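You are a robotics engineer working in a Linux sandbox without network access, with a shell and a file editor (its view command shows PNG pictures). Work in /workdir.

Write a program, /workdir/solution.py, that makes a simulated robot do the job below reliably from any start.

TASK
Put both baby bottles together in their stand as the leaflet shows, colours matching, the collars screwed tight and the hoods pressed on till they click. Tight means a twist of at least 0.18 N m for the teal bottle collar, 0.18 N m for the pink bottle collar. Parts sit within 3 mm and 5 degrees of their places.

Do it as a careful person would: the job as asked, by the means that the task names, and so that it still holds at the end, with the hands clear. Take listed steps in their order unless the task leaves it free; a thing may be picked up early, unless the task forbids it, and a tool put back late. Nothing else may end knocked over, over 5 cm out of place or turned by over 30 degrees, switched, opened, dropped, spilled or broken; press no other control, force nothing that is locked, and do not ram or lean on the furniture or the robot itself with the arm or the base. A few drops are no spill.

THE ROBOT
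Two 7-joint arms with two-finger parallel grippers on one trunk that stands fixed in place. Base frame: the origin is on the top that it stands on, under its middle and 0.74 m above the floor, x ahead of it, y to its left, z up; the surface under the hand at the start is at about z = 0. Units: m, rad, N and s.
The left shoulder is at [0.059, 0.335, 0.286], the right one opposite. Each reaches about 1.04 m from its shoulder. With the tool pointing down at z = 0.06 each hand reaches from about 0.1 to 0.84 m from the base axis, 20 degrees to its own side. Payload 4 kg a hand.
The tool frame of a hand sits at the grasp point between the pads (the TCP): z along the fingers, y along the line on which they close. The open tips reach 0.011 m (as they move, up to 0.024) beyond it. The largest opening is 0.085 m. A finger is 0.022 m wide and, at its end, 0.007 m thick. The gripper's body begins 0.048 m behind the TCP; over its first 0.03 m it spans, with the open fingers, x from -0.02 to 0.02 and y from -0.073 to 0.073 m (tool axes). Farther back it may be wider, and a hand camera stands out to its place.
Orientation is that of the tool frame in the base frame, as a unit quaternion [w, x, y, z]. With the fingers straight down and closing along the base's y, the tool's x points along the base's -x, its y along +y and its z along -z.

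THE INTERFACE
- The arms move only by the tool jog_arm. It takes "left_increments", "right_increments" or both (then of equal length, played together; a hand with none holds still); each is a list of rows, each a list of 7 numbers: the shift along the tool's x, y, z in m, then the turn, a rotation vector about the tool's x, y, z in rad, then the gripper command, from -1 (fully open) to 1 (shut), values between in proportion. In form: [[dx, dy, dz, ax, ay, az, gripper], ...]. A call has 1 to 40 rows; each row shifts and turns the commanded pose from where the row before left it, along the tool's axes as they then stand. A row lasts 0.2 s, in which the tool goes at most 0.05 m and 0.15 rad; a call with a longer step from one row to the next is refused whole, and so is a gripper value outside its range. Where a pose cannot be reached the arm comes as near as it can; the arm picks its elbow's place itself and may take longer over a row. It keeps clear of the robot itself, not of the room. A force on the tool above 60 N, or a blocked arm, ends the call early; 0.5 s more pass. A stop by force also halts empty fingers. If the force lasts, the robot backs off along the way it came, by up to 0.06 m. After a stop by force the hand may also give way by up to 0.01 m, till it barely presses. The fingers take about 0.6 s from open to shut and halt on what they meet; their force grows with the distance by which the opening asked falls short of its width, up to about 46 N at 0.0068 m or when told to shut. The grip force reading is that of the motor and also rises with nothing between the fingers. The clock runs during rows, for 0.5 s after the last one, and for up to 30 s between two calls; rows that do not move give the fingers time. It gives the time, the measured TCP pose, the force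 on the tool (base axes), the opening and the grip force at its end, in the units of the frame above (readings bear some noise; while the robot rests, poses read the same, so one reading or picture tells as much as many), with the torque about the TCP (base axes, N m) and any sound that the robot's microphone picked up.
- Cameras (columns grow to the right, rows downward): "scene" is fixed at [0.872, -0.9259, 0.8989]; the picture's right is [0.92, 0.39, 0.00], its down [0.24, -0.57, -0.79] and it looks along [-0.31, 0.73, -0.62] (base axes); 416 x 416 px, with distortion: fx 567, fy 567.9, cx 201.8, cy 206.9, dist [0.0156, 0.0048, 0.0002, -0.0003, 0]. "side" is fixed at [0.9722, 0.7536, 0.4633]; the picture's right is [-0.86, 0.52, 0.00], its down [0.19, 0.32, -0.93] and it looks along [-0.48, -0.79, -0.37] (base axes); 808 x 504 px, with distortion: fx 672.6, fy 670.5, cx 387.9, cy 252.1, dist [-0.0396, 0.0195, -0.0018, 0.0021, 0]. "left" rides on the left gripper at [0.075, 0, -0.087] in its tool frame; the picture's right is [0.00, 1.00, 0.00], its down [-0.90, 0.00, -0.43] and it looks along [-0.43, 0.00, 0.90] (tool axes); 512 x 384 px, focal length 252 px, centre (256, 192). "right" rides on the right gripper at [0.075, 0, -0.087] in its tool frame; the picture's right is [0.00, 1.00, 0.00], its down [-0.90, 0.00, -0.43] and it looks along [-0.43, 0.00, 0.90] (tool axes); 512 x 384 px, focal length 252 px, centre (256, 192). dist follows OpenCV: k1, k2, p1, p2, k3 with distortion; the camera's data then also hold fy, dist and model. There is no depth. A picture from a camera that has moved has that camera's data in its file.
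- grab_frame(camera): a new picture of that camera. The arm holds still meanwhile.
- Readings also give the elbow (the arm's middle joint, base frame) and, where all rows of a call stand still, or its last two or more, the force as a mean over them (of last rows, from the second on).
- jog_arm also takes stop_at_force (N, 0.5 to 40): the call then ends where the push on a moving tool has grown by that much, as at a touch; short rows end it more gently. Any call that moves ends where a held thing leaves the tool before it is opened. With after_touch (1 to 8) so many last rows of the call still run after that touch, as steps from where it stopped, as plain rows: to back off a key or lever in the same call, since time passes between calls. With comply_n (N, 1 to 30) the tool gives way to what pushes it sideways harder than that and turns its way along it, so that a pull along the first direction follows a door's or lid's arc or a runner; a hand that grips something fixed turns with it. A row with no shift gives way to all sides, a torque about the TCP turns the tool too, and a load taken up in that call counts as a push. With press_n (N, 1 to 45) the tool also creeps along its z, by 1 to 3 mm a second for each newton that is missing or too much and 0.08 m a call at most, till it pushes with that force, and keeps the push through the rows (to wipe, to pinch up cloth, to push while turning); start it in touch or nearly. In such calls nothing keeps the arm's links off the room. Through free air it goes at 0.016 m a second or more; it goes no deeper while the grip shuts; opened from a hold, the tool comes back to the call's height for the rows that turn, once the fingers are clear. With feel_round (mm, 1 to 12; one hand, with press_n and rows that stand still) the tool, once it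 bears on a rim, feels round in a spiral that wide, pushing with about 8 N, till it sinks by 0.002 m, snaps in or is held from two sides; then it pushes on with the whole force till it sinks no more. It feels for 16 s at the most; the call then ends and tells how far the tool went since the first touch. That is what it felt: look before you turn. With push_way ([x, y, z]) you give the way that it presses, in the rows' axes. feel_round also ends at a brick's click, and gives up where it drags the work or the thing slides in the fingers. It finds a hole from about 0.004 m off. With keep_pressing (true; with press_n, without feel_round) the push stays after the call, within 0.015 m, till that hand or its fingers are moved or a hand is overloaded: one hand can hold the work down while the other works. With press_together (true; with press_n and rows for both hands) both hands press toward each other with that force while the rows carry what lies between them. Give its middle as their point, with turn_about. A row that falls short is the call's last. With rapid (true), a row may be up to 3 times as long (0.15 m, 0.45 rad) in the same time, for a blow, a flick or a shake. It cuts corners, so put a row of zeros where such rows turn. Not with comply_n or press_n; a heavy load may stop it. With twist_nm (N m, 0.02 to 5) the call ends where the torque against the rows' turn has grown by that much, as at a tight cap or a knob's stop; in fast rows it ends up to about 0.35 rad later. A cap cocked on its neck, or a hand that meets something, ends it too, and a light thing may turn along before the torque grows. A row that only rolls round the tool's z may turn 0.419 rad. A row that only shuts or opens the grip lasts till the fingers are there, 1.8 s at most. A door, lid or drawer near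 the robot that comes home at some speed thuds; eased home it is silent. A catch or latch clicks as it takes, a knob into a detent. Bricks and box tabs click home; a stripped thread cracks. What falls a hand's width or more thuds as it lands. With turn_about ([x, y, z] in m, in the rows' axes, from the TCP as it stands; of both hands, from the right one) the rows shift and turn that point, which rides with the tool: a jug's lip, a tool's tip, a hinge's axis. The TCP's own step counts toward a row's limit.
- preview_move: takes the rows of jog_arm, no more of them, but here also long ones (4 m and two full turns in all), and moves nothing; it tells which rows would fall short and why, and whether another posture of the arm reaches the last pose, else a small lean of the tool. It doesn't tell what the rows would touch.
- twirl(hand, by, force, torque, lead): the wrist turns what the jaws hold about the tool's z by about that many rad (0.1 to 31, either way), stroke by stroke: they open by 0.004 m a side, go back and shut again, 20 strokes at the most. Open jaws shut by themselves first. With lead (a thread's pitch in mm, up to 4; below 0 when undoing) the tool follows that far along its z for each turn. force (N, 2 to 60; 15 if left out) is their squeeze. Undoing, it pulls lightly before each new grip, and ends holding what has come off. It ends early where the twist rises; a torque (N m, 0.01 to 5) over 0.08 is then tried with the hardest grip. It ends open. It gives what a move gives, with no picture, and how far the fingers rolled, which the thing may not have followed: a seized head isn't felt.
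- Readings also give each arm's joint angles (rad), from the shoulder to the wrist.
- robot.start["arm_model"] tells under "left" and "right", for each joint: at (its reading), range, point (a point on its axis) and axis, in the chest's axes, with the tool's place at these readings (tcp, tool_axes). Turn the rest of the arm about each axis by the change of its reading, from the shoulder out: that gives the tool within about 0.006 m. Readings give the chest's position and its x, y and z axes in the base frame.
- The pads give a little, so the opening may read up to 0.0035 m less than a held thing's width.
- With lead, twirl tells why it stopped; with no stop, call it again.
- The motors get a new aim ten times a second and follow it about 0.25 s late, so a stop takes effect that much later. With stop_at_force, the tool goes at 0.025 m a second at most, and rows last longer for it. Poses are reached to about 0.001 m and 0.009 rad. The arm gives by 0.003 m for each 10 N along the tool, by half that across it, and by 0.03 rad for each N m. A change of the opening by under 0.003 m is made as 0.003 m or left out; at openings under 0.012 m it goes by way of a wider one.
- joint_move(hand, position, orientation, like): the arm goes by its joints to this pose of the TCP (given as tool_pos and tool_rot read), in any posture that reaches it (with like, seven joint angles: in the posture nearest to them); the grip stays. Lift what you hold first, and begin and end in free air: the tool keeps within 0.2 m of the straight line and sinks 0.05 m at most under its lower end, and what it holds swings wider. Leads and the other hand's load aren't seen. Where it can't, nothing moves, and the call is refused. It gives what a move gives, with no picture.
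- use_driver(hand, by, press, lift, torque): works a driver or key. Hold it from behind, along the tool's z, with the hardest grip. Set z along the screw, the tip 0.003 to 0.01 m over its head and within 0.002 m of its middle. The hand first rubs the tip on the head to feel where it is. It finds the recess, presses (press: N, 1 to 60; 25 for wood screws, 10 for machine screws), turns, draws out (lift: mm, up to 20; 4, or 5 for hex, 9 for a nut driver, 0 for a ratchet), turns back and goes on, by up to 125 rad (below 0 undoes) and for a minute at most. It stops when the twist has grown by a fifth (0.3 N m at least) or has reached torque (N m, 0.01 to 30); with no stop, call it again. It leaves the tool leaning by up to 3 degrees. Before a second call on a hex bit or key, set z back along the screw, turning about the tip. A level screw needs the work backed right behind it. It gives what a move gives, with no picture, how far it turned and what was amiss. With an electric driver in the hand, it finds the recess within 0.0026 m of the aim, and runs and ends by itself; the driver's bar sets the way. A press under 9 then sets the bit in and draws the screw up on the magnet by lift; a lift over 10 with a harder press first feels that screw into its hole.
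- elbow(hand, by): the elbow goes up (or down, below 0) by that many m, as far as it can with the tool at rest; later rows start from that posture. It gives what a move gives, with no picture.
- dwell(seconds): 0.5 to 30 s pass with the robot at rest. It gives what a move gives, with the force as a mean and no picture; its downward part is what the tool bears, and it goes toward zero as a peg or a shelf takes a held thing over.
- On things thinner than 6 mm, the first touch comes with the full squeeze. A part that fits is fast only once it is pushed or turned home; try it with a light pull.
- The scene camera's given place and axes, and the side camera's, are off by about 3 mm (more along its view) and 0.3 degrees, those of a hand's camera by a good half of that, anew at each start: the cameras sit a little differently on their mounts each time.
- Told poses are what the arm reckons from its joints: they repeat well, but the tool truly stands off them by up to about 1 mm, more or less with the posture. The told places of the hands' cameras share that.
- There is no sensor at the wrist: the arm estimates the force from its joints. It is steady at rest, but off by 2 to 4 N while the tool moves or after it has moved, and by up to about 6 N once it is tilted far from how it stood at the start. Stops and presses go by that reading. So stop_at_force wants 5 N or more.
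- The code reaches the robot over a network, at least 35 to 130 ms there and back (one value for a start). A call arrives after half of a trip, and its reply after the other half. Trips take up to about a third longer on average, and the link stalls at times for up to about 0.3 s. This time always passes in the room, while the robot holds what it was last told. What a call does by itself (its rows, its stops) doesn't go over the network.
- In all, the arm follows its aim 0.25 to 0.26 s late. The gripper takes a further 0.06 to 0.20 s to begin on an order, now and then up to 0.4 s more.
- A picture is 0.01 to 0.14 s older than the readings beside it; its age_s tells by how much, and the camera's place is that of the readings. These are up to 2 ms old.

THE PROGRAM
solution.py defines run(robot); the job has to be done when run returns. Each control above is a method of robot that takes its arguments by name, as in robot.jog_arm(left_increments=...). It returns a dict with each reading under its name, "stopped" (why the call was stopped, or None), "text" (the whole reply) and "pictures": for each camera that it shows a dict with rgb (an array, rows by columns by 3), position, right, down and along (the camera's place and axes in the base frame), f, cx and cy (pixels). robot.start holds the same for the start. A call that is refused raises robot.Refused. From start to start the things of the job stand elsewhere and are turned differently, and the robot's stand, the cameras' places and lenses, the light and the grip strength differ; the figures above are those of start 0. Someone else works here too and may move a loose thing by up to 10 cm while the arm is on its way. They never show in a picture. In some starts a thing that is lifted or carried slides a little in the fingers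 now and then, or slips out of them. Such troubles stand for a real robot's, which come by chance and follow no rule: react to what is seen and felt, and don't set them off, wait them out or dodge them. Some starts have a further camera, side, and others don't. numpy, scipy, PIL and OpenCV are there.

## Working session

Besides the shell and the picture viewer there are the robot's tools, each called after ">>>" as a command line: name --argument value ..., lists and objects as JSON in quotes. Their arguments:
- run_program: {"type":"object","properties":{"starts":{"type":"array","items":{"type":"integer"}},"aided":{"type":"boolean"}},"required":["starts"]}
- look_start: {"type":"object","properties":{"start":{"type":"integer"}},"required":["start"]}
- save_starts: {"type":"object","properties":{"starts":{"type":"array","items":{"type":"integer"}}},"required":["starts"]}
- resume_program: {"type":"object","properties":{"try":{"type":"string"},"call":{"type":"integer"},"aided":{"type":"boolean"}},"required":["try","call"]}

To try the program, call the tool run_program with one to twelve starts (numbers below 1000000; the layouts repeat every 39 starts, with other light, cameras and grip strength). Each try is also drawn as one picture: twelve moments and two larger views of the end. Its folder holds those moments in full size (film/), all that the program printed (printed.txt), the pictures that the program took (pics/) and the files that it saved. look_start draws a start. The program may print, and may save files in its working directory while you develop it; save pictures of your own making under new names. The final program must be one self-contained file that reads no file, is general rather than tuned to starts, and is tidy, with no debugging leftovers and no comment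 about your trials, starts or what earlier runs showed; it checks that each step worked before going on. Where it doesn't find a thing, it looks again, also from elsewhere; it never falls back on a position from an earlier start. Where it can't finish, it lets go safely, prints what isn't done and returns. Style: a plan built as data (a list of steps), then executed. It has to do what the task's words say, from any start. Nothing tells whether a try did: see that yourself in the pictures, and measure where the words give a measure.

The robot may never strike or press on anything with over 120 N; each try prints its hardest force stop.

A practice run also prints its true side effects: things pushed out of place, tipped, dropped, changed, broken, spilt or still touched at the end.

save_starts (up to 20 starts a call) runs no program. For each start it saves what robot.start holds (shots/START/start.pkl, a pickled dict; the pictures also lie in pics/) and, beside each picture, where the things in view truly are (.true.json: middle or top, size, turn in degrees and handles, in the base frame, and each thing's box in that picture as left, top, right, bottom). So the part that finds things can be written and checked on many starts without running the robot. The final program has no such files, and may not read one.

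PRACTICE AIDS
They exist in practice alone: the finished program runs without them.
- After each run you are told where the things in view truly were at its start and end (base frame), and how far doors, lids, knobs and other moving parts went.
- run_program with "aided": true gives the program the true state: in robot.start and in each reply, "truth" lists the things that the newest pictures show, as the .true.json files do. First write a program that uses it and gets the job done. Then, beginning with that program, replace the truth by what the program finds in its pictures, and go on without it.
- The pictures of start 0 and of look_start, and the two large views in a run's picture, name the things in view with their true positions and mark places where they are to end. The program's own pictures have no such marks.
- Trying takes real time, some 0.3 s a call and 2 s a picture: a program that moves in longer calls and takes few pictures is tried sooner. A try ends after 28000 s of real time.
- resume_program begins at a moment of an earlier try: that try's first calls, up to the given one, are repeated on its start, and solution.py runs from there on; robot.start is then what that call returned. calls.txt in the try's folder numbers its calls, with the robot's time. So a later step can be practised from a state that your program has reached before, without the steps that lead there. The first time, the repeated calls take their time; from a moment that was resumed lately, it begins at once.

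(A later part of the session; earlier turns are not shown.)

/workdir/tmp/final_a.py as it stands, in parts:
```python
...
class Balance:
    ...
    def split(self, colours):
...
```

View /workdir/tmp/bin3091.png

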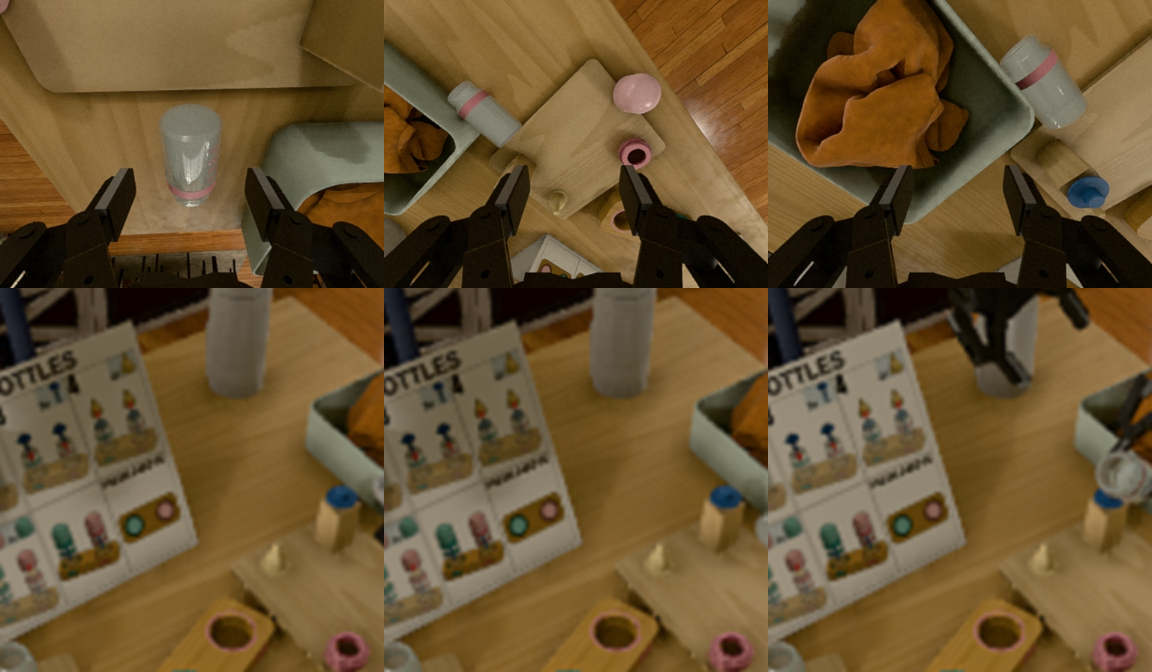

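>>> run_program --starts '[3125,3126,3127,3132,3133,3135,3138,3140,3144,3145]' --aided false

```text
start 3125: the program ran to its end; ended at 665 s after 412 calls; force stops 0; side effects: none; picture: runs/035_start3125/film.png
truly, at the start (base frame, m): bottle stand middle [0.509, -0.034, 0.015], turned 103.0 degrees; teal baby bottle middle [0.391, -0.202, 0.058], turned 5.0 degrees; bottle vent middle [0.422, -0.318, 0.063], turned 91.0 degrees; bottle nipple middle [0.581, -0.2, 0.03], turned -17.0 degrees; pink baby bottle middle [0.384, 0.156, 0.058], turned -86.0 degrees; bottle vent middle [0.422, 0.279, 0.063], turned 90.0 degrees; bottle nipple middle [0.576, 0.219, 0.03], turned 166.0 degrees; teal bottle collar middle [0.561, -0.376, 0.017], turned 119.0 degrees; teal bottle hood middle [0.622, -0.277, 0.034], turned 127.0 degrees; pink bottle collar middle [0.575, 0.123, 0.018], turned -72.0 degrees; pink bottle hood middle [0.623, 0.295, 0.034], turned 2.0 degrees; right bottle parts board middle [0.507, 0.23, 0.041], turned 90.0 degrees; baby bottle leaflet middle [0.217, -0.057, 0.133], turned 98.0 degrees; left bottle parts board middle [0.506, -0.267, 0.041], turned 91.0 degrees; small laundry bin middle [0.345, 0.485, 0.038], turned 90.0 degrees; orange t-shirt middle [0.333, 0.492, 0.033], its own corners (two of the hem, then the upper outer ends) [[0.388, 0.523, 0.006], [0.377, 0.457, 0.006], [0.352, 0.408, 0.008], [0.305, 0.516, 0.005]], the middle of its top edge [0.333, 0.43, 0.031], 21% lying open
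truly, at the end (base frame, m): bottle stand middle [0.51, -0.034, 0.015], turned 103.0 degrees; teal baby bottle middle [0.524, -0.088, 0.056], turned 178.0 degrees; bottle vent middle [0.524, -0.088, 0.079], turned -77.0 degrees; bottle nipple middle [0.524, -0.088, 0.128], turned 142.0 degrees; pink baby bottle middle [0.498, 0.02, 0.056], turned 58.0 degrees; bottle vent middle [0.498, 0.019, 0.079], turned -121.0 degrees; bottle nipple middle [0.498, 0.019, 0.128], turned -71.0 degrees; teal bottle collar middle [0.524, -0.088, 0.104], turned -162.0 degrees; teal bottle hood middle [0.524, -0.088, 0.133], turned 156.0 degrees; pink bottle collar middle [0.498, 0.02, 0.104], turned -112.0 degrees; pink bottle hood middle [0.498, 0.02, 0.133], turned -23.0 degrees; orange t-shirt middle [0.333, 0.492, 0.033], its own corners (two of the hem, then the upper outer ends) [[0.388, 0.523, 0.006], [0.377, 0.457, 0.006], [0.352, 0.408, 0.008], [0.305, 0.516, 0.005]], the middle of its top edge [0.333, 0.43, 0.031], 21% lying open; small laundry bin middle [0.345, 0.485, 0.038], turned 90.0 degrees; left bottle parts board middle [0.506, -0.267, 0.041], turned 91.0 degrees; right bottle parts board middle [0.507, 0.23, 0.041], turned 90.0 degrees
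setback: the pink nipple slipped out of the fingers
done: both bottles are put together

start 3126: the program ran to its end; ended at 1320 s after 767 calls; force stops 0; side effects: teal teat on the floor; picture: runs/035_start3126/film.png
truly, at the start (base frame, m): bottle stand middle [0.506, -0.017, 0.015], turned -73.0 degrees; teal baby bottle middle [0.408, -0.263, 0.058], turned -45.0 degrees; bottle vent middle [0.434, -0.353, 0.063], turned 89.0 degrees; bottle nipple middle [0.642, -0.362, 0.03], turned -85.0 degrees; pink baby bottle middle [0.421, 0.146, 0.058], turned -7.0 degrees; bottle vent middle [0.413, 0.28, 0.063], turned 91.0 degrees; bottle nipple middle [0.521, 0.227, 0.03], turned 129.0 degrees; teal bottle collar middle [0.655, -0.262, 0.018], turned -12.0 degrees; teal bottle hood middle [0.557, -0.235, 0.034], turned 72.0 degrees; pink bottle collar middle [0.63, 0.316, 0.017], turned 70.0 degrees; pink bottle hood middle [0.627, 0.165, 0.034], turned -82.0 degrees; right bottle parts board middle [0.499, 0.232, 0.041], turned 91.0 degrees; left bottle parts board middle [0.519, -0.304, 0.041], turned 89.0 degrees; baby bottle leaflet middle [0.222, 0.024, 0.133], turned 92.0 degrees; small laundry bin middle [0.345, 0.485, 0.038], turned 90.0 degrees; orange t-shirt middle [0.333, 0.492, 0.033], its own corners (two of the hem, then the upper outer ends) [[0.388, 0.523, 0.006], [0.377, 0.457, 0.006], [0.352, 0.408, 0.008], [0.305, 0.516, 0.005]], the middle of its top edge [0.333, 0.43, 0.031], 21% lying open
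truly, at the end (base frame, m): bottle stand middle [0.507, -0.015, 0.015], turned -73.0 degrees; teal baby bottle middle [0.493, 0.038, 0.056], turned 14.0 degrees; bottle vent middle [0.493, 0.039, 0.08], turned 133.0 degrees; bottle nipple middle [0.498, -0.956, -0.728], turned -29.0 degrees; pink baby bottle middle [0.523, -0.068, 0.056], turned -111.0 degrees; bottle vent middle [0.522, -0.067, 0.079], turned -9.0 degrees; bottle nipple middle [0.522, -0.068, 0.128], turned 27.0 degrees; teal bottle collar middle [0.655, -0.262, 0.018], turned -12.0 degrees; teal bottle hood middle [0.557, -0.235, 0.034], turned 72.0 degrees; pink bottle collar middle [0.523, -0.068, 0.104], turned 112.0 degrees; pink bottle hood middle [0.523, -0.068, 0.133], turned -111.0 degrees; orange t-shirt middle [0.333, 0.492, 0.033], its own corners (two of the hem, then the upper outer ends) [[0.388, 0.523, 0.006], [0.377, 0.457, 0.006], [0.352, 0.408, 0.008], [0.305, 0.516, 0.005]], the middle of its top edge [0.333, 0.43, 0.031], 21% lying open; small laundry bin middle [0.345, 0.485, 0.038], turned 90.0 degrees; left bottle parts board middle [0.519, -0.304, 0.041], turned 89.0 degrees; right bottle parts board middle [0.499, 0.232, 0.041], turned 91.0 degrees
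setback: the teal nipple slipped out of the fingers
setback: the teal nipple is nowhere to be seen
setback: the teal nipple is nowhere to be seen
setback: the teal nipple is nowhere to be seen
setback: the teal nipple is nowhere to be seen
setback: the teal nipple is nowhere to be seen
setback: the teal nipple is nowhere to be seen
setback: the teal nipple is nowhere to be seen
setback: the teal nipple is nowhere to be seen
setback: the teal nipple is nowhere to be seen
not done: set in the teal nipple; check the teal nipple; set in the teal collar; check the teal collar; screw tight the teal collar; set in the teal hood; check the teal hood; press on the teal hood

start 3127: the program ran to its end; ended at 1107 s after 616 calls; force stops 0; side effects: pink vent on the floor; picture: runs/035_start3127/film.png
truly, at the start (base frame, m): bottle stand middle [0.495, -0.182, 0.015], turned -13.0 degrees; teal baby bottle middle [0.424, -0.319, 0.058], turned 76.0 degrees; bottle vent middle [0.433, -0.42, 0.063], turned 91.0 degrees; bottle nipple middle [0.536, -0.455, 0.03], turned 9.0 degrees; pink baby bottle middle [0.591, 0.135, 0.058], turned 86.0 degrees; bottle vent middle [0.417, 0.194, 0.063], turned 87.0 degrees; bottle nipple middle [0.517, 0.236, 0.03], turned -8.0 degrees; teal bottle collar middle [0.603, -0.324, 0.02], turned 132.0 degrees; teal bottle hood middle [0.662, -0.431, 0.031], turned 40.0 degrees; pink bottle collar middle [0.615, 0.044, 0.017], turned -145.0 degrees; pink bottle hood middle [0.599, 0.217, 0.034], turned 11.0 degrees; left bottle parts board middle [0.517, -0.368, 0.041], turned 91.0 degrees; right bottle parts board middle [0.499, 0.14, 0.041], turned 87.0 degrees; baby bottle leaflet middle [0.22, -0.025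, 0.133], turned 89.0 degrees; small laundry bin middle [0.345, 0.385, 0.038], turned 90.0 degrees; orange t-shirt middle [0.333, 0.392, 0.033], its own corners (two of the hem, then the upper outer ends) [[0.388, 0.423, 0.006], [0.377, 0.357, 0.006], [0.352, 0.308, 0.008], [0.305, 0.416, 0.005]], the middle of its top edge [0.333, 0.33, 0.031], 21% lying open
truly, at the end (base frame, m): bottle stand middle [0.495, -0.181, 0.015], turned -14.0 degrees; teal baby bottle middle [0.442, -0.167, 0.056], turned -129.0 degrees; bottle vent middle [0.443, -0.167, 0.079], turned -70.0 degrees; bottle nipple middle [0.443, -0.167, 0.128], turned -151.0 degrees; pink baby bottle middle [0.547, -0.193, 0.056], turned 54.0 degrees; bottle vent middle [1.123, -0.41, -0.726], turned -172.0 degrees; bottle nipple middle [0.517, 0.236, 0.03], turned -8.0 degrees; teal bottle collar middle [0.442, -0.167, 0.104], turned 117.0 degrees; teal bottle hood middle [0.442, -0.167, 0.133], turned 81.0 degrees; pink bottle collar middle [0.615, 0.044, 0.017], turned -145.0 degrees; pink bottle hood middle [0.599, 0.217, 0.034], turned 11.0 degrees; orange t-shirt middle [0.333, 0.392, 0.033], its own corners (two of the hem, then the upper outer ends) [[0.388, 0.423, 0.006], [0.377, 0.357, 0.006], [0.352, 0.308, 0.008], [0.305, 0.416, 0.005]], the middle of its top edge [0.333, 0.33, 0.031], 21% lying open; small laundry bin middle [0.345, 0.385, 0.038], turned 90.0 degrees; left bottle parts board middle [0.517, -0.368, 0.041], turned 91.0 degrees
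setback: the pink vent slipped out of the fingers
setback: the pink vent slipped out of the fingers
setback: the pink vent is nowhere to be seen
setback: the pink vent is nowhere to be seen
setback: the pink vent is nowhere to be seen
setback: the pink vent is nowhere to be seen
setback: the pink vent is nowhere to be seen
setback: the pink vent is nowhere to be seen
setback: the pink vent is nowhere to be seen
setback: the pink vent is nowhere to be seen
not done: set in the pink vent; check the pink vent; set in the pink nipple; check the pink nipple; set in the pink collar; check the pink collar; screw tight the pink collar; set in the pink hood; check the pink hood; press on the pink hood

start 3132: the program ran to its end; ended at 676 s after 405 calls; force stops 0; side effects: none; picture: runs/035_start3132/film.png
truly, at the start (base frame, m): bottle stand middle [0.491, -0.026, 0.015], turned -147.0 degrees; teal baby bottle middle [0.421, -0.181, 0.058], turned -85.0 degrees; bottle vent middle [0.423, -0.33, 0.063], turned 83.0 degrees; bottle nipple middle [0.513, -0.365, 0.03], turned 95.0 degrees; pink baby bottle middle [0.639, 0.154, 0.058], turned -49.0 degrees; bottle vent middle [0.452, 0.276, 0.063], turned 97.0 degrees; bottle nipple middle [0.42, 0.195, 0.03], turned 16.0 degrees; teal bottle collar middle [0.537, -0.197, 0.02], turned -169.0 degrees; teal bottle hood middle [0.624, -0.247, 0.034], turned 96.0 degrees; pink bottle collar middle [0.528, 0.29, 0.02], turned -178.0 degrees; pink bottle hood middle [0.509, 0.117, 0.031], turned -129.0 degrees; left bottle parts board middle [0.514, -0.292, 0.041], turned 83.0 degrees; baby bottle leaflet middle [0.215, 0.064, 0.133], turned 88.0 degrees; right bottle parts board middle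 [0.542, 0.236, 0.041], turned 97.0 degrees; orange t-shirt middle [0.333, 0.492, 0.033], its own corners (two of the hem, then the upper outer ends) [[0.388, 0.523, 0.006], [0.377, 0.457, 0.006], [0.352, 0.408, 0.008], [0.305, 0.516, 0.005]], the middle of its top edge [0.333, 0.43, 0.031], 21% lying open; small laundry bin middle [0.345, 0.485, 0.038], turned 90.0 degrees
truly, at the end (base frame, m): bottle stand middle [0.491, -0.028, 0.015], turned -148.0 degrees; teal baby bottle middle [0.537, 0.001, 0.056], turned 51.0 degrees; bottle vent middle [0.538, 0.001, 0.079], turned -79.0 degrees; bottle nipple middle [0.538, 0.001, 0.128], turned -86.0 degrees; pink baby bottle middle [0.445, -0.057, 0.056], turned 71.0 degrees; bottle vent middle [0.446, -0.056, 0.079], turned -141.0 degrees; bottle nipple middle [0.446, -0.057, 0.128], turned -148.0 degrees; teal bottle collar middle [0.537, 0.001, 0.104], turned 163.0 degrees; teal bottle hood middle [0.537, 0.001, 0.133], turned 116.0 degrees; pink bottle collar middle [0.445, -0.057, 0.104], turned 87.0 degrees; pink bottle hood middle [0.445, -0.057, 0.133], turned 74.0 degrees; orange t-shirt middle [0.333, 0.492, 0.033], its own corners (two of the hem, then the upper outer ends) [[0.388, 0.523, 0.006], [0.377, 0.457, 0.006], [0.352, 0.408, 0.008], [0.305, 0.516, 0.005]], the middle of its top edge [0.333, 0.43, 0.031], 21% lying open; small laundry bin middle [0.345, 0.485, 0.038], turned 90.0 degrees; left bottle parts board middle [0.514, -0.292, 0.041], turned 83.0 degrees; right bottle parts board middle [0.542, 0.237, 0.041], turned 97.0 degrees
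setback: the teal bottle isn't where it was
done: both bottles are put together

start 3133: the program ran to its end; ended at 630 s after 376 calls; force stops 0; side effects: none; picture: runs/035_start3133/film.png
truly, at the start (base frame, m): bottle stand middle [0.479, -0.103, 0.015], turned 139.0 degrees; teal baby bottle middle [0.443, -0.34, 0.058], turned 78.0 degrees; bottle vent middle [0.414, -0.43, 0.063], turned 78.0 degrees; bottle nipple middle [0.639, -0.397, 0.03], turned 108.0 degrees; pink baby bottle middle [0.489, 0.21, 0.058], turned -147.0 degrees; bottle vent middle [0.413, 0.183, 0.063], turned 93.0 degrees; bottle nipple middle [0.511, 0.059, 0.03], turned -30.0 degrees; teal bottle collar middle [0.527, -0.316, 0.02], turned -133.0 degrees; teal bottle hood middle [0.593, -0.471, 0.034], turned 163.0 degrees; pink bottle collar middle [0.631, 0.068, 0.02], turned 27.0 degrees; pink bottle hood middle [0.415, 0.054, 0.034], turned 79.0 degrees; right bottle parts board middle [0.501, 0.136, 0.041], turned 93.0 degrees; left bottle parts board middle [0.507, -0.399, 0.041], turned 78.0 degrees; baby bottle leaflet middle [0.214, 0.0, 0.133], turned 86.0 degrees
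truly, at the end (base frame, m): bottle stand middle [0.483, -0.1, 0.015], turned 138.0 degrees; teal baby bottle middle [0.523, -0.137, 0.056], turned -100.0 degrees; bottle vent middle [0.523, -0.137, 0.079], turned -101.0 degrees; bottle nipple middle [0.523, -0.136, 0.128], turned -84.0 degrees; pink baby bottle middle [0.442, -0.064, 0.056], turned -21.0 degrees; bottle vent middle [0.443, -0.064, 0.079], turned -141.0 degrees; bottle nipple middle [0.443, -0.063, 0.128], turned 125.0 degrees; teal bottle collar middle [0.523, -0.137, 0.104], turned -146.0 degrees; teal bottle hood middle [0.523, -0.137, 0.133], turned -165.0 degrees; pink bottle collar middle [0.442, -0.064, 0.104], turned -35.0 degrees; pink bottle hood middle [0.442, -0.064, 0.133], turned 77.0 degrees; orange t-shirt middle [0.333, 0.392, 0.033], its own corners (two of the hem, then the upper outer ends) [[0.388, 0.423, 0.006], [0.377, 0.357, 0.006], [0.352, 0.308, 0.008], [0.305, 0.416, 0.005]], the middle of its top edge [0.333, 0.33, 0.031], 21% lying open; left bottle parts board middle [0.507, -0.399, 0.041], turned 78.0 degrees; small laundry bin middle [0.345, 0.385, 0.038], turned 90.0 degrees
done: both bottles are put together

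start 3135: the program ran to its end; ended at 702 s after 385 calls; force stops 0; side effects: none; picture: runs/035_start3135/film.png
truly, at the start (base frame, m): bottle stand middle [0.474, -0.018, 0.015], turned -89.0 degrees; teal baby bottle middle [0.456, -0.213, 0.058], turned 8.0 degrees; bottle vent middle [0.435, -0.32, 0.063], turned 90.0 degrees; bottle nipple middle [0.52, -0.32, 0.03], turned 90.0 degrees; pink baby bottle middle [0.389, 0.157, 0.058], turned 103.0 degrees; bottle vent middle [0.414, 0.268, 0.063], turned 91.0 degrees; bottle nipple middle [0.605, 0.164, 0.03], turned -72.0 degrees; teal bottle collar middle [0.656, -0.216, 0.018], turned 145.0 degrees; teal bottle hood middle [0.549, -0.183, 0.034], turned -121.0 degrees; pink bottle collar middle [0.511, 0.175, 0.02], turned 91.0 degrees; pink bottle hood middle [0.567, 0.278, 0.034], turned -134.0 degrees; right bottle parts board middle [0.5, 0.22, 0.041], turned 91.0 degrees; left bottle parts board middle [0.52, -0.27, 0.041], turned 90.0 degrees; baby bottle leaflet middle [0.205, -0.004, 0.133], turned 86.0 degrees; orange t-shirt middle [0.333, 0.492, 0.033], its own corners (two of the hem, then the upper outer ends) [[0.388, 0.523, 0.006], [0.377, 0.457, 0.006], [0.352, 0.408, 0.008], [0.305, 0.516, 0.005]], the middle of its top edge [0.333, 0.43, 0.031], 21% lying open; small laundry bin middle [0.345, 0.485, 0.038], turned 90.0 degrees
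truly, at the end (base frame, m): bottle stand middle [0.477, -0.018, 0.015], turned -90.0 degrees; teal baby bottle middle [0.476, 0.036, 0.056], turned -169.0 degrees; bottle vent middle [0.477, 0.036, 0.079], turned -65.0 degrees; bottle nipple middle [0.477, 0.036, 0.128], turned -69.0 degrees; pink baby bottle middle [0.477, -0.074, 0.056], turned -15.0 degrees; bottle vent middle [0.477, -0.074, 0.079], turned -26.0 degrees; bottle nipple middle [0.477, -0.074, 0.128], turned 170.0 degrees; teal bottle collar middle [0.476, 0.036, 0.104], turned 151.0 degrees; teal bottle hood middle [0.476, 0.036, 0.133], turned -103.0 degrees; pink bottle collar middle [0.477, -0.074, 0.104], turned 141.0 degrees; pink bottle hood middle [0.477, -0.074, 0.133], turned 180.0 degrees; orange t-shirt middle [0.333, 0.492, 0.033], its own corners (two of the hem, then the upper outer ends) [[0.388, 0.523, 0.006], [0.377, 0.457, 0.006], [0.352, 0.408, 0.008], [0.305, 0.516, 0.005]], the middle of its top edge [0.333, 0.43, 0.031], 21% lying open; small laundry bin middle [0.345, 0.485, 0.038], turned 90.0 degrees; left bottle parts board middle [0.52, -0.27, 0.041], turned 90.0 degrees; right bottle parts board middle [0.5, 0.22, 0.041], turned 91.0 degrees
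done: both bottles are put together

start 3138: the program ran to its end; ended at 645 s after 391 calls; force stops 0; side effects: none; picture: runs/035_start3138/film.png
truly, at the start (base frame, m): bottle stand middle [0.49, -0.116, 0.015], turned 56.0 degrees; teal baby bottle middle [0.648, -0.299, 0.058], turned 60.0 degrees; bottle vent middle [0.436, -0.407, 0.063], turned 89.0 degrees; bottle nipple middle [0.552, -0.456, 0.03], turned 87.0 degrees; pink baby bottle middle [0.412, 0.077, 0.058], turned -169.0 degrees; bottle vent middle [0.435, 0.18, 0.063], turned 90.0 degrees; bottle nipple middle [0.495, 0.242, 0.027], turned -75.0 degrees; teal bottle collar middle [0.557, -0.278, 0.02], turned -146.0 degrees; teal bottle hood middle [0.474, -0.298, 0.034], turned 5.0 degrees; pink bottle collar middle [0.529, 0.055, 0.02], turned 175.0 degrees; pink bottle hood middle [0.647, 0.163, 0.034], turned 153.0 degrees; baby bottle leaflet middle [0.233, -0.039, 0.133], turned 99.0 degrees; left bottle parts board middle [0.522, -0.359, 0.041], turned 89.0 degrees; right bottle parts board middle [0.52, 0.13, 0.041], turned 90.0 degrees; orange t-shirt middle [0.333, 0.392, 0.033], its own corners (two of the hem, then the upper outer ends) [[0.388, 0.423, 0.006], [0.377, 0.357, 0.006], [0.352, 0.308, 0.008], [0.305, 0.416, 0.005]], the middle of its top edge [0.333, 0.33, 0.031], 21% lying open; small laundry bin middle [0.345, 0.385, 0.038], turned 90.0 degrees
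truly, at the end (base frame, m): bottle stand middle [0.492, -0.116, 0.015], turned 55.0 degrees; teal baby bottle middle [0.46, -0.161, 0.056], turned -24.0 degrees; bottle vent middle [0.46, -0.161, 0.079], turned 32.0 degrees; bottle nipple middle [0.46, -0.161, 0.128], turned 36.0 degrees; pink baby bottle middle [0.525, -0.071, 0.056], turned -26.0 degrees; bottle vent middle [0.525, -0.072, 0.079], turned -134.0 degrees; bottle nipple middle [0.525, -0.071, 0.128], turned 90.0 degrees; teal bottle collar middle [0.46, -0.161, 0.104], turned -59.0 degrees; teal bottle hood middle [0.46, -0.161, 0.133], turned 2.0 degrees; pink bottle collar middle [0.525, -0.071, 0.104], turned 138.0 degrees; pink bottle hood middle [0.525, -0.071, 0.133], turned 120.0 degrees; orange t-shirt middle [0.333, 0.392, 0.033], its own corners (two of the hem, then the upper outer ends) [[0.388, 0.423, 0.006], [0.377, 0.357, 0.006], [0.352, 0.308, 0.008], [0.305, 0.416, 0.005]], the middle of its top edge [0.333, 0.33, 0.031], 21% lying open; small laundry bin middle [0.345, 0.385, 0.038], turned 90.0 degrees; left bottle parts board middle [0.522, -0.359, 0.041], turned 89.0 degrees
done: both bottles are put together

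start 3140: the program ran to its end; ended at 629 s after 389 calls; force stops 0; side effects: none; picture: runs/035_start3140/film.png
truly, at the start (base frame, m): bottle stand middle [0.495, -0.037, 0.015], turned -36.0 degrees; teal baby bottle middle [0.542, -0.374, 0.058], turned -179.0 degrees; bottle vent middle [0.452, -0.382, 0.063], turned 104.0 degrees; bottle nipple middle [0.643, -0.319, 0.03], turned 62.0 degrees; pink baby bottle middle [0.445, 0.185, 0.058], turned 90.0 degrees; bottle vent middle [0.435, 0.28, 0.063], turned 90.0 degrees; bottle nipple middle [0.545, 0.261, 0.03], turned 41.0 degrees; teal bottle collar middle [0.486, -0.283, 0.02], turned 92.0 degrees; teal bottle hood middle [0.615, -0.241, 0.034], turned 166.0 degrees; pink bottle collar middle [0.556, 0.151, 0.02], turned -123.0 degrees; pink bottle hood middle [0.666, 0.305, 0.031], turned -33.0 degrees; right bottle parts board middle [0.52, 0.23, 0.041], turned 90.0 degrees; baby bottle leaflet middle [0.249, 0.011, 0.133], turned 89.0 degrees; left bottle parts board middle [0.522, -0.313, 0.041], turned 104.0 degrees; small laundry bin middle [0.345, 0.485, 0.038], turned 90.0 degrees; orange t-shirt middle [0.333, 0.492, 0.033], its own corners (two of the hem, then the upper outer ends) [[0.388, 0.523, 0.006], [0.377, 0.457, 0.006], [0.352, 0.408, 0.008], [0.305, 0.516, 0.005]], the middle of its top edge [0.333, 0.43, 0.031], 21% lying open
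truly, at the end (base frame, m): bottle stand middle [0.497, -0.034, 0.015], turned -38.0 degrees; teal baby bottle middle [0.453, 0.0, 0.056], turned 48.0 degrees; bottle vent middle [0.454, 0.0, 0.079], turned -27.0 degrees; bottle nipple middle [0.454, 0.0, 0.128], turned -51.0 degrees; pink baby bottle middle [0.54, -0.068, 0.056], turned -26.0 degrees; bottle vent middle [0.54, -0.067, 0.079], turned -28.0 degrees; bottle nipple middle [0.539, -0.067, 0.128], turned -90.0 degrees; teal bottle collar middle [0.453, 0.0, 0.104], turned 84.0 degrees; teal bottle hood middle [0.453, 0.0, 0.133], turned -161.0 degrees; pink bottle collar middle [0.54, -0.068, 0.104], turned -72.0 degrees; pink bottle hood middle [0.54, -0.068, 0.133], turned -79.0 degrees; orange t-shirt middle [0.333, 0.492, 0.033], its own corners (two of the hem, then the upper outer ends) [[0.388, 0.523, 0.006], [0.377, 0.457, 0.006], [0.352, 0.408, 0.008], [0.305, 0.516, 0.005]], the middle of its top edge [0.333, 0.43, 0.031], 21% lying open; small laundry bin middle [0.345, 0.485, 0.038], turned 90.0 degrees; left bottle parts board middle [0.522, -0.313, 0.041], turned 104.0 degrees; right bottle parts board middle [0.52, 0.23, 0.041], turned 90.0 degrees
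done: both bottles are put together

start 3144: the program ran to its end; ended at 604 s after 381 calls; force stops 0; side effects: none; picture: runs/035_start3144/film.png
truly, at the start (base frame, m): bottle stand middle [0.513, -0.054, 0.015], turned 172.0 degrees; teal baby bottle middle [0.535, -0.352, 0.058], turned -2.0 degrees; bottle vent middle [0.433, -0.364, 0.063], turned 88.0 degrees; bottle nipple middle [0.665, -0.251, 0.026], turned 73.0 degrees; pink baby bottle middle [0.502, 0.073, 0.058], turned -27.0 degrees; bottle vent middle [0.425, 0.207, 0.063], turned 96.0 degrees; bottle nipple middle [0.468, 0.141, 0.03], turned -83.0 degrees; teal bottle collar middle [0.423, -0.208, 0.018], turned -3.0 degrees; teal bottle hood middle [0.635, -0.409, 0.032], turned 28.0 degrees; pink bottle collar middle [0.623, 0.09, 0.02], turned 60.0 degrees; pink bottle hood middle [0.513, 0.221, 0.034], turned -137.0 degrees; right bottle parts board middle [0.514, 0.166, 0.041], turned 96.0 degrees; left bottle parts board middle [0.519, -0.316, 0.041], turned 88.0 degrees; baby bottle leaflet middle [0.215, -0.026, 0.133], turned 89.0 degrees; small laundry bin middle [0.345, 0.435, 0.038], turned 90.0 degrees; orange t-shirt middle [0.333, 0.442, 0.033], its own corners (two of the hem, then the upper outer ends) [[0.388, 0.473, 0.006], [0.377, 0.407, 0.006], [0.352, 0.358, 0.008], [0.305, 0.466, 0.005]], the middle of its top edge [0.333, 0.38, 0.031], 21% lying open
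truly, at the end (base frame, m): bottle stand middle [0.518, -0.052, 0.015], turned 171.0 degrees; teal baby bottle middle [0.573, -0.061, 0.056], turned -161.0 degrees; bottle vent middle [0.573, -0.061, 0.079], turned -74.0 degrees; bottle nipple middle [0.573, -0.061, 0.128], turned -100.0 degrees; pink baby bottle middle [0.464, -0.043, 0.056], turned 130.0 degrees; bottle vent middle [0.463, -0.044, 0.079], turned -148.0 degrees; bottle nipple middle [0.463, -0.043, 0.128], turned 76.0 degrees; teal bottle collar middle [0.573, -0.061, 0.104], turned 75.0 degrees; teal bottle hood middle [0.573, -0.061, 0.133], turned 63.0 degrees; pink bottle collar middle [0.464, -0.043, 0.104], turned -6.0 degrees; pink bottle hood middle [0.464, -0.043, 0.133], turned -157.0 degrees; orange t-shirt middle [0.333, 0.442, 0.033], its own corners (two of the hem, then the upper outer ends) [[0.388, 0.473, 0.006], [0.377, 0.407, 0.006], [0.352, 0.358, 0.008], [0.305, 0.466, 0.005]], the middle of its top edge [0.333, 0.38, 0.031], 21% lying open; small laundry bin middle [0.345, 0.435, 0.038], turned 90.0 degrees; left bottle parts board middle [0.519, -0.316, 0.041], turned 88.0 degrees; right bottle parts board middle [0.514, 0.166, 0.041], turned 96.0 degrees
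done: both bottles are put together

start 3145: the program ran to its end; ended at 666 s after 404 calls; force stops 0; side effects: none; picture: runs/035_start3145/film.png
truly, at the start (base frame, m): bottle stand middle [0.528, -0.059, 0.015], turned -1.0 degrees; teal baby bottle middle [0.602, -0.182, 0.058], turned -165.0 degrees; bottle vent middle [0.45, -0.332, 0.063], turned 98.0 degrees; bottle nipple middle [0.535, -0.362, 0.03], turned 104.0 degrees; pink baby bottle middle [0.449, 0.182, 0.058], turned 75.0 degrees; bottle vent middle [0.463, 0.277, 0.063], turned 75.0 degrees; bottle nipple middle [0.566, 0.313, 0.027], turned -83.0 degrees; teal bottle collar middle [0.62, -0.292, 0.02], turned -72.0 degrees; teal bottle hood middle [0.425, -0.199, 0.034], turned 49.0 degrees; pink bottle collar middle [0.591, 0.146, 0.02], turned 157.0 degrees; pink bottle hood middle [0.622, 0.215, 0.034], turned 75.0 degrees; left bottle parts board middle [0.527, -0.27, 0.041], turned 98.0 degrees; right bottle parts board middle [0.533, 0.207, 0.041], turned 75.0 degrees; baby bottle leaflet middle [0.232, 0.001, 0.133], turned 92.0 degrees; small laundry bin middle [0.345, 0.485, 0.038], turned 90.0 degrees; orange t-shirt middle [0.333, 0.492, 0.033], its own corners (two of the hem, then the upper outer ends) [[0.388, 0.523, 0.006], [0.377, 0.457, 0.006], [0.352, 0.408, 0.008], [0.305, 0.516, 0.005]], the middle of its top edge [0.333, 0.43, 0.031], 21% lying open
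truly, at the end (base frame, m): bottle stand middle [0.533, -0.059, 0.015], turned -1.0 degrees; teal baby bottle middle [0.478, -0.058, 0.056], turned 12.0 degrees; bottle vent middle [0.479, -0.058, 0.079], turned -74.0 degrees; bottle nipple middle [0.479, -0.058, 0.128], turned -62.0 degrees; pink baby bottle middle [0.587, -0.059, 0.056], turned -142.0 degrees; bottle vent middle [0.587, -0.059, 0.079], turned -150.0 degrees; bottle nipple middle [0.587, -0.058, 0.128], turned -157.0 degrees; teal bottle collar middle [0.478, -0.058, 0.104], turned -72.0 degrees; teal bottle hood middle [0.478, -0.058, 0.133], turned 51.0 degrees; pink bottle collar middle [0.587, -0.059, 0.104], turned 64.0 degrees; pink bottle hood middle [0.587, -0.059, 0.133], turned 60.0 degrees; orange t-shirt middle [0.333, 0.492, 0.033], its own corners (two of the hem, then the upper outer ends) [[0.388, 0.523, 0.006], [0.377, 0.457, 0.006], [0.352, 0.408, 0.008], [0.305, 0.516, 0.005]], the middle of its top edge [0.333, 0.43, 0.031], 21% lying open; small laundry bin middle [0.345, 0.485, 0.038], turned 90.0 degrees; left bottle parts board middle [0.527, -0.27, 0.041], turned 98.0 degrees; right bottle parts board middle [0.533, 0.207, 0.041], turned 75.0 degrees
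setback: the pink nipple isn't where it was
done: both bottles are put together
```

```bash
cd /workdir
for s in 3126 3127; do echo == $s; awk '{printf "%s:%s%s ", $1, substr($4,1,2), ($4=="grab_frame"?"":"@"$2)}' runs/035_start$s/calls.txt | sed 's/:gr/g/g; s/:jo//g' | tr ' ' '\n' | sed -n "$([ $s = 3126 ] && echo 135,200 || echo 62,135)p" | tr '\n' ' '; echo; ls runs/035_start$s/film | tr '\n' ' '; echo; done; cat dev/butter.py; cat dev/fall.py | head -40
```

```text
== 3126
135@239.7 136@240.9 137@242.3 138@243.8 139g 140@245.5 141g 142@248.8 143@251.2 144g 145@253.1 146g 147@255.1 148g 149@256.2 150@259.2 151@260.4 152@262.3 153@264.0 154@265.0 155@266.0 156@266.8 157@267.8 158@268.6 159@269.8 160@271.2 161@273.6 162g 163@275.7 164g 165@279.0 166g 167@281.0 168g 169@284.5 170g 171@286.2 172g 173@289.5 174g 175@291.4 176g 177@299.8 178g 179g 180@301.8 181g 182g 183@305.3 184g 185g 186@308.6 187g 188g 189@310.7 190g 191g 192@317.2 193@319.3 194g 195@321.3 196g 197@325.0 198g 199@327.1 200g 
00_0s.png 01_42s.png 02_97s.png 03_138s.png 04_199s.png 05_279s.png 06_456s.png 07_627s.png 08_787s.png 09_927s.png 10_1143s.png 11_1320s.png 
== 3127
62@114.3 63@115.6 64@117.0 65g 66@118.7 67g 68@121.0 69@124.7 70g 71@126.4 72g 73@129.2 74g 75@130.3 76@133.1 77@134.3 78@136.1 79@137.3 80@138.6 81@139.3 82@140.7 83@142.1 84@142.9 85@143.9 86@145.9 87g 88@147.7 89g 90@151.0 91g 92@152.9 93g 94@156.9 95g 96@158.6 97g 98@161.8 99g 100@163.7 101g 102@166.6 103g 104@168.3 105g 106@171.2 107g 108@172.3 109@175.3 110@176.4 111@178.2 112@181.9 113@183.2 114@183.9 115@185.3 116@186.1 117@186.9 118@190.1 119@192.0 120@194.3 121g 122@196.4 123g 124@199.7 125g 126@201.7 127g 128@210.5 129g 130g 131@212.6 132g 133g 134@216.0 135g 
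00_0s.png 01_34s.png 02_81s.png 03_108s.png 04_153s.png 05_192s.png 06_317s.png 07_429s.png 08_600s.png 09_770s.png 10_1018s.png 11_1107s.png 
# dev: let each part fall once on its way to the stand (stands for a slip)
BR=[None]; DROPPED={}
_thr=Planner.threshold
def _drop(s,arm,pose,top):
    if BR[0] is None: BR[0]=np.random.default_rng(int(abs(s.rig.robot.start['left_tool_pos'][0])*1e4)+7)
    path=_thr(s,arm,pose,top); part=arm.load
    if DROPPED.get(part,0)>=DROPS.get(part.kind,1): return path
    DROPPED[part]=DROPPED.get(part,0)+1
    path=path+glide(path[-1],shifted(pose,UP*(max(SEATS[part.kind].clear,.1)-SEATS[part.kind].home)))*(BR[0].random()<.25)
    k=int(BR[0].integers(0,len(path))); part.pose=path[k]@arm.seat
    rows=arm.rows((path+path[-1:]*3)[:k+3])[:40]
    for r in rows[k:]: r[6]=max(1-2*(arm.girth+.014)/.085,-1)
    log('  DROP',part.name,'row',k,'of',len(path),part.middle)
    s.rig.reply=s.rig.robot.jog_arm(**{arm.side+'_increments':rows}); arm.asked=min(arm.girth+.014,.085)
    arm.follow_load(); raise Setback('did not drop')
Planner.threshold=_drop
DROPS={}
"""random landings: can the planner take the part?"""
from dev.fake import *
def landing(n,seed,kind=None):
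    rng=np.random.default_rng(seed*100+n); r,w=setup(n); sc=w.scene
    order=[(k,h) for k in PROFILES for h in HUES]; i=int(rng.integers(10)) if kind is None else order.index((kind,HUES[rng.integers(2)]))
    for key in order[:i]:
        p=sc.parts[key]; p.state='fastened' if key[0]=='collar' else 'seated'; p.pose=sc.place_of(p)
    t=sc.parts[order[i]]
    if t.pose is None: return None
    a,b=t.middle,sc.place_of(t)[:3,3]; w.origins[t]=t.pose
    boards=[x for x in survey_truth(n) if 'board' in x['name']]
    for _ in range(200):
        c=a+(b-a)*rng.uniform(0,.8)+rng.normal(0,.04,3); c[2]=0
        tl=np.radians(rng.choice({'bottle':[90],'vent':[77],'nipple':[112],'collar':[0,180,180,90],'hood':[0,92,92,180]}[t.kind])); az=rng.uniform(0,6.3)
        ax=np.array([np.sin(tl)*np.cos(az),np.sin(tl)*np.sin(az),np.cos(tl)]); pose=standing(c-ax*t.height/2,ax)
        on=any((np.abs((turn(-UP*np.radians(x['yaw']))@(c-x['centre']))[:2])<np.array(x['size'][:2])/2).all() for x in boards)
        pose=shifted(pose,UP*(.009*on-t.lowest_at(pose))); pts=np.vstack(t.solids)[::2]
        room=lambda p:sc.gap(carry(p,pts)*[1,1,0]+np.maximum(carry(p,pts)[:,2:],.002)*UP,t).min()
        ok=[p for p in [pose]+[shifted(pose,s*d) for d in np.arange(.004,.05,.004) for s in SPOKES[::3]] if room(p)>.001][:1] if room(pose)<.001 else [pose]
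        if ok and sc.clutter_gap(t.middle_at(ok[0])[None])[0]>.03 and c[0]<.72: break
    sc.put(t,ok[0]); return r,w,t
_ST={}
def survey_truth(n):
    f=f'/workdir/data/truth_{n}.pkl'
    if not os.path.exists(f): pickle.dump(survey(n)[1],open(f,'wb'))
    return pk(f)
if __name__=='__main__':
    for n in map(int,sys.argv[1:]):
        out=[]
        for kind in os.environ.get('K',' '.join(PROFILES)).split():
            L=landing(n,int(os.environ.get('SEED',0))*7+list(PROFILES).index(kind),kind)
            if not L: continue
            r,w,t=L; t0=time.time()
            arms=w.rig.arms_for(t.middle); w.engage(arms[0]); m=w.planner.grasp(t,arms); res='ok' if m else 'NO'
            if m and m.hold.girth<.01: res='tube'
            for k in range(3*(not m)):
                try: m,end=w.planner.nudge(t,arms[0]); d=(end[:3,3]-m.pose[:3,3]); w.scene.put(t,shifted(t.pose,unit(d)*(np.linalg.norm(d)-.008))); res+='>'
                except Setback: res+='stuck'; break
                if w.planner.grasp(t,arms): res+='freed'; break
            out.append(f'{kind}:{res}'+('(%.0fs)'%(time.time()-t0) if time.time()-t0>20 else ''))
```

```bash
cd /workdir && cat > tmp/seq.py <<'E'
"""seq.py RUN first_call last_call: hand pictures between two calls, with the tool's place"""
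import sys,glob,json,cv2,numpy as np
run,a,b=sys.argv[1],int(sys.argv[2]),int(sys.argv[3])
calls=[l.split() for l in open(f'/workdir/runs/{run}/calls.txt')]
g=[int(c[0]) for c in calls if c[3]=='grab_frame']
fs=[f for f in sorted(glob.glob(f'/workdir/runs/{run}/pics/*.png'),key=lambda f:int(f.split('/')[-1].split('_')[0])) if '/000_' not in f]
ims=[]
for c,f in zip(g,fs):
    if a<=c<=b:
        p=json.load(open(f[:-3]+'json')); im=cv2.resize(cv2.imread(f),(384,288))
        cv2.putText(im,f"#{c} {np.round(p['position'],2)}",(4,16),0,.5,(0,255,255),1); ims.append(im)
ims=ims[:9]; ims+=[ims[0]*0]*(-len(ims)%3)
cv2.imwrite(sys.argv[4],np.vstack([np.hstack(ims[i:i+3]) for i in range(0,len(ims),3)]))
E
python3 tmp/seq.py 035_start3126 146 168 tmp/s3126.png; python3 tmp/seq.py 035_start3127 100 127 tmp/s3127.png
```

```text
(no output)
```

View /workdir/tmp/s3126.png

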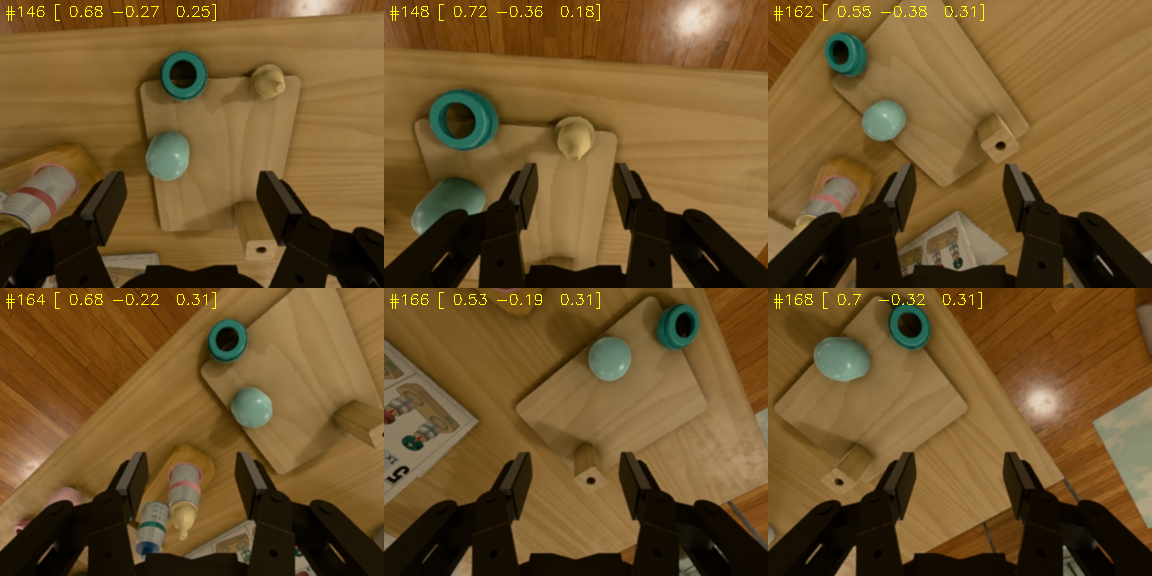

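View /workdir/tmp/s3127.png

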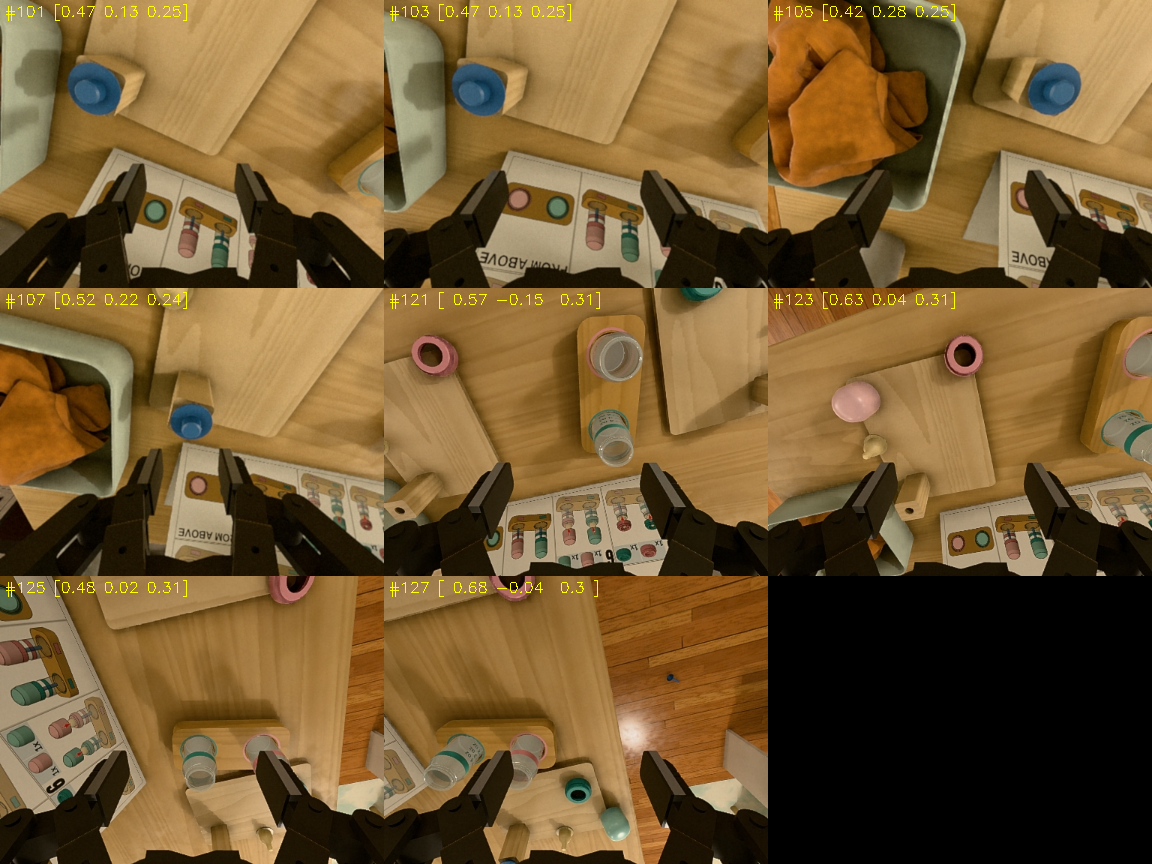

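```bash
cd /workdir && cat > solution.py <<'E'
import numpy as np
def run(robot):
    s=robot.start
    print(s['stopped'],'|',[l for l in s['text'].splitlines() if 'heard' in l])
    for k in('left','right'): print(k,s[k+'_tool_pos'],s[k+'_grip_width'],s[k+'_grasp_force'])
    for i in range(9):
        r=robot.grab_frame(camera='scene')
        print('%.2f'%r['time_s'],[(t['name'][7:10],np.round(t['centre'],3).tolist(),t.get('tilt')) for t in r['truth'] if ('nipple' in t['name'] and t['centre'][1]<-.1 and abs(t['centre'][0]-.536)>.002) or ('vent' in t['name'] and abs(t['centre'][2]-.079)>.002 and abs(t['centre'][1]+.42)>.002)])
        if i>3: robot.dwell(seconds=.5)
E
```

```text
(no output)
```

>>> resume_program --try "035_start3126" --call 153 --aided true

```text
start 3126: the program crashed; ended at 264 s after 1 calls; force stops 0; side effects: teal teat on the floor; picture: runs/036_start3126/film.png
truly, at the start (base frame, m): bottle stand middle [0.506, -0.017, 0.015], turned -73.0 degrees; teal baby bottle middle [0.408, -0.263, 0.058], turned -45.0 degrees; bottle vent middle [0.434, -0.353, 0.063], turned 89.0 degrees; bottle nipple middle [0.642, -0.362, 0.03], turned -85.0 degrees; pink baby bottle middle [0.421, 0.146, 0.058], turned -7.0 degrees; bottle vent middle [0.413, 0.28, 0.063], turned 91.0 degrees; bottle nipple middle [0.521, 0.227, 0.03], turned 129.0 degrees; teal bottle collar middle [0.655, -0.262, 0.018], turned -12.0 degrees; teal bottle hood middle [0.557, -0.235, 0.034], turned 72.0 degrees; pink bottle collar middle [0.63, 0.316, 0.017], turned 70.0 degrees; pink bottle hood middle [0.627, 0.165, 0.034], turned -82.0 degrees; right bottle parts board middle [0.499, 0.232, 0.041], turned 91.0 degrees; left bottle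 parts board middle [0.519, -0.304, 0.041], turned 89.0 degrees; baby bottle leaflet middle [0.222, 0.024, 0.133], turned 92.0 degrees; small laundry bin middle [0.345, 0.485, 0.038], turned 90.0 degrees; orange t-shirt middle [0.333, 0.492, 0.033], its own corners (two of the hem, then the upper outer ends) [[0.388, 0.523, 0.006], [0.377, 0.457, 0.006], [0.352, 0.408, 0.008], [0.305, 0.516, 0.005]], the middle of its top edge [0.333, 0.43, 0.031], 21% lying open
truly, at the end (base frame, m): bottle stand middle [0.506, -0.017, 0.015], turned -73.0 degrees; teal baby bottle middle [0.491, 0.036, 0.056], turned 15.0 degrees; bottle vent middle [0.491, 0.037, 0.08], turned 134.0 degrees; bottle nipple middle [0.767, -0.264, -0.449], turned 76.0 degrees; pink baby bottle middle [0.521, -0.07, 0.056], turned -40.0 degrees; bottle vent middle [0.52, -0.07, 0.08], turned 62.0 degrees; bottle nipple middle [0.52, -0.07, 0.128], turned 101.0 degrees; teal bottle collar middle [0.655, -0.262, 0.018], turned -12.0 degrees; teal bottle hood middle [0.557, -0.235, 0.034], turned 72.0 degrees; pink bottle collar middle [0.63, 0.316, 0.017], turned 70.0 degrees; pink bottle hood middle [0.627, 0.165, 0.034], turned -82.0 degrees; left bottle parts board middle [0.519, -0.304, 0.041], turned 89.0 degrees; orange t-shirt middle [0.333, 0.492, 0.033], its own corners (two of the hem, then the upper outer ends) [[0.388, 0.523, 0.006], [0.377, 0.457, 0.006], [0.352, 0.408, 0.008], [0.305, 0.516, 0.005]], the middle of its top edge [0.333, 0.43, 0.031], 21% lying open; small laundry bin middle [0.345, 0.485, 0.038], turned 90.0 degrees; right bottle parts board middle [0.499, 0.232, 0.041], turned 91.0 degrees
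stopped in row 4 (right hand): the held thing left the tool; the commanded pose is now the measured one | []
left [0.4388, 0.4596, 0.3392] 0.0526 0.0
right [0.5921, -0.2802, 0.1481] 0.0254 0.1
Traceback (most recent call last):
  File "solution.py", line 8, in run
    print('%.2f'%r['time_s'],[(t['name'][7:10],np.round(t['centre'],3).tolist(),t.get('tilt')) for t in r['truth'] if ('nipple' in t['name'] and t['centre'][1]<-.1 and abs(t['centre'][0]-.536)>.002) or ('vent' in t['name'] and abs(t['centre'][2]-.079)>.002 and abs(t['centre'][1]+.42)>.002)])
                 ~^^^^^^^^^^
KeyError: 'time_s'
```

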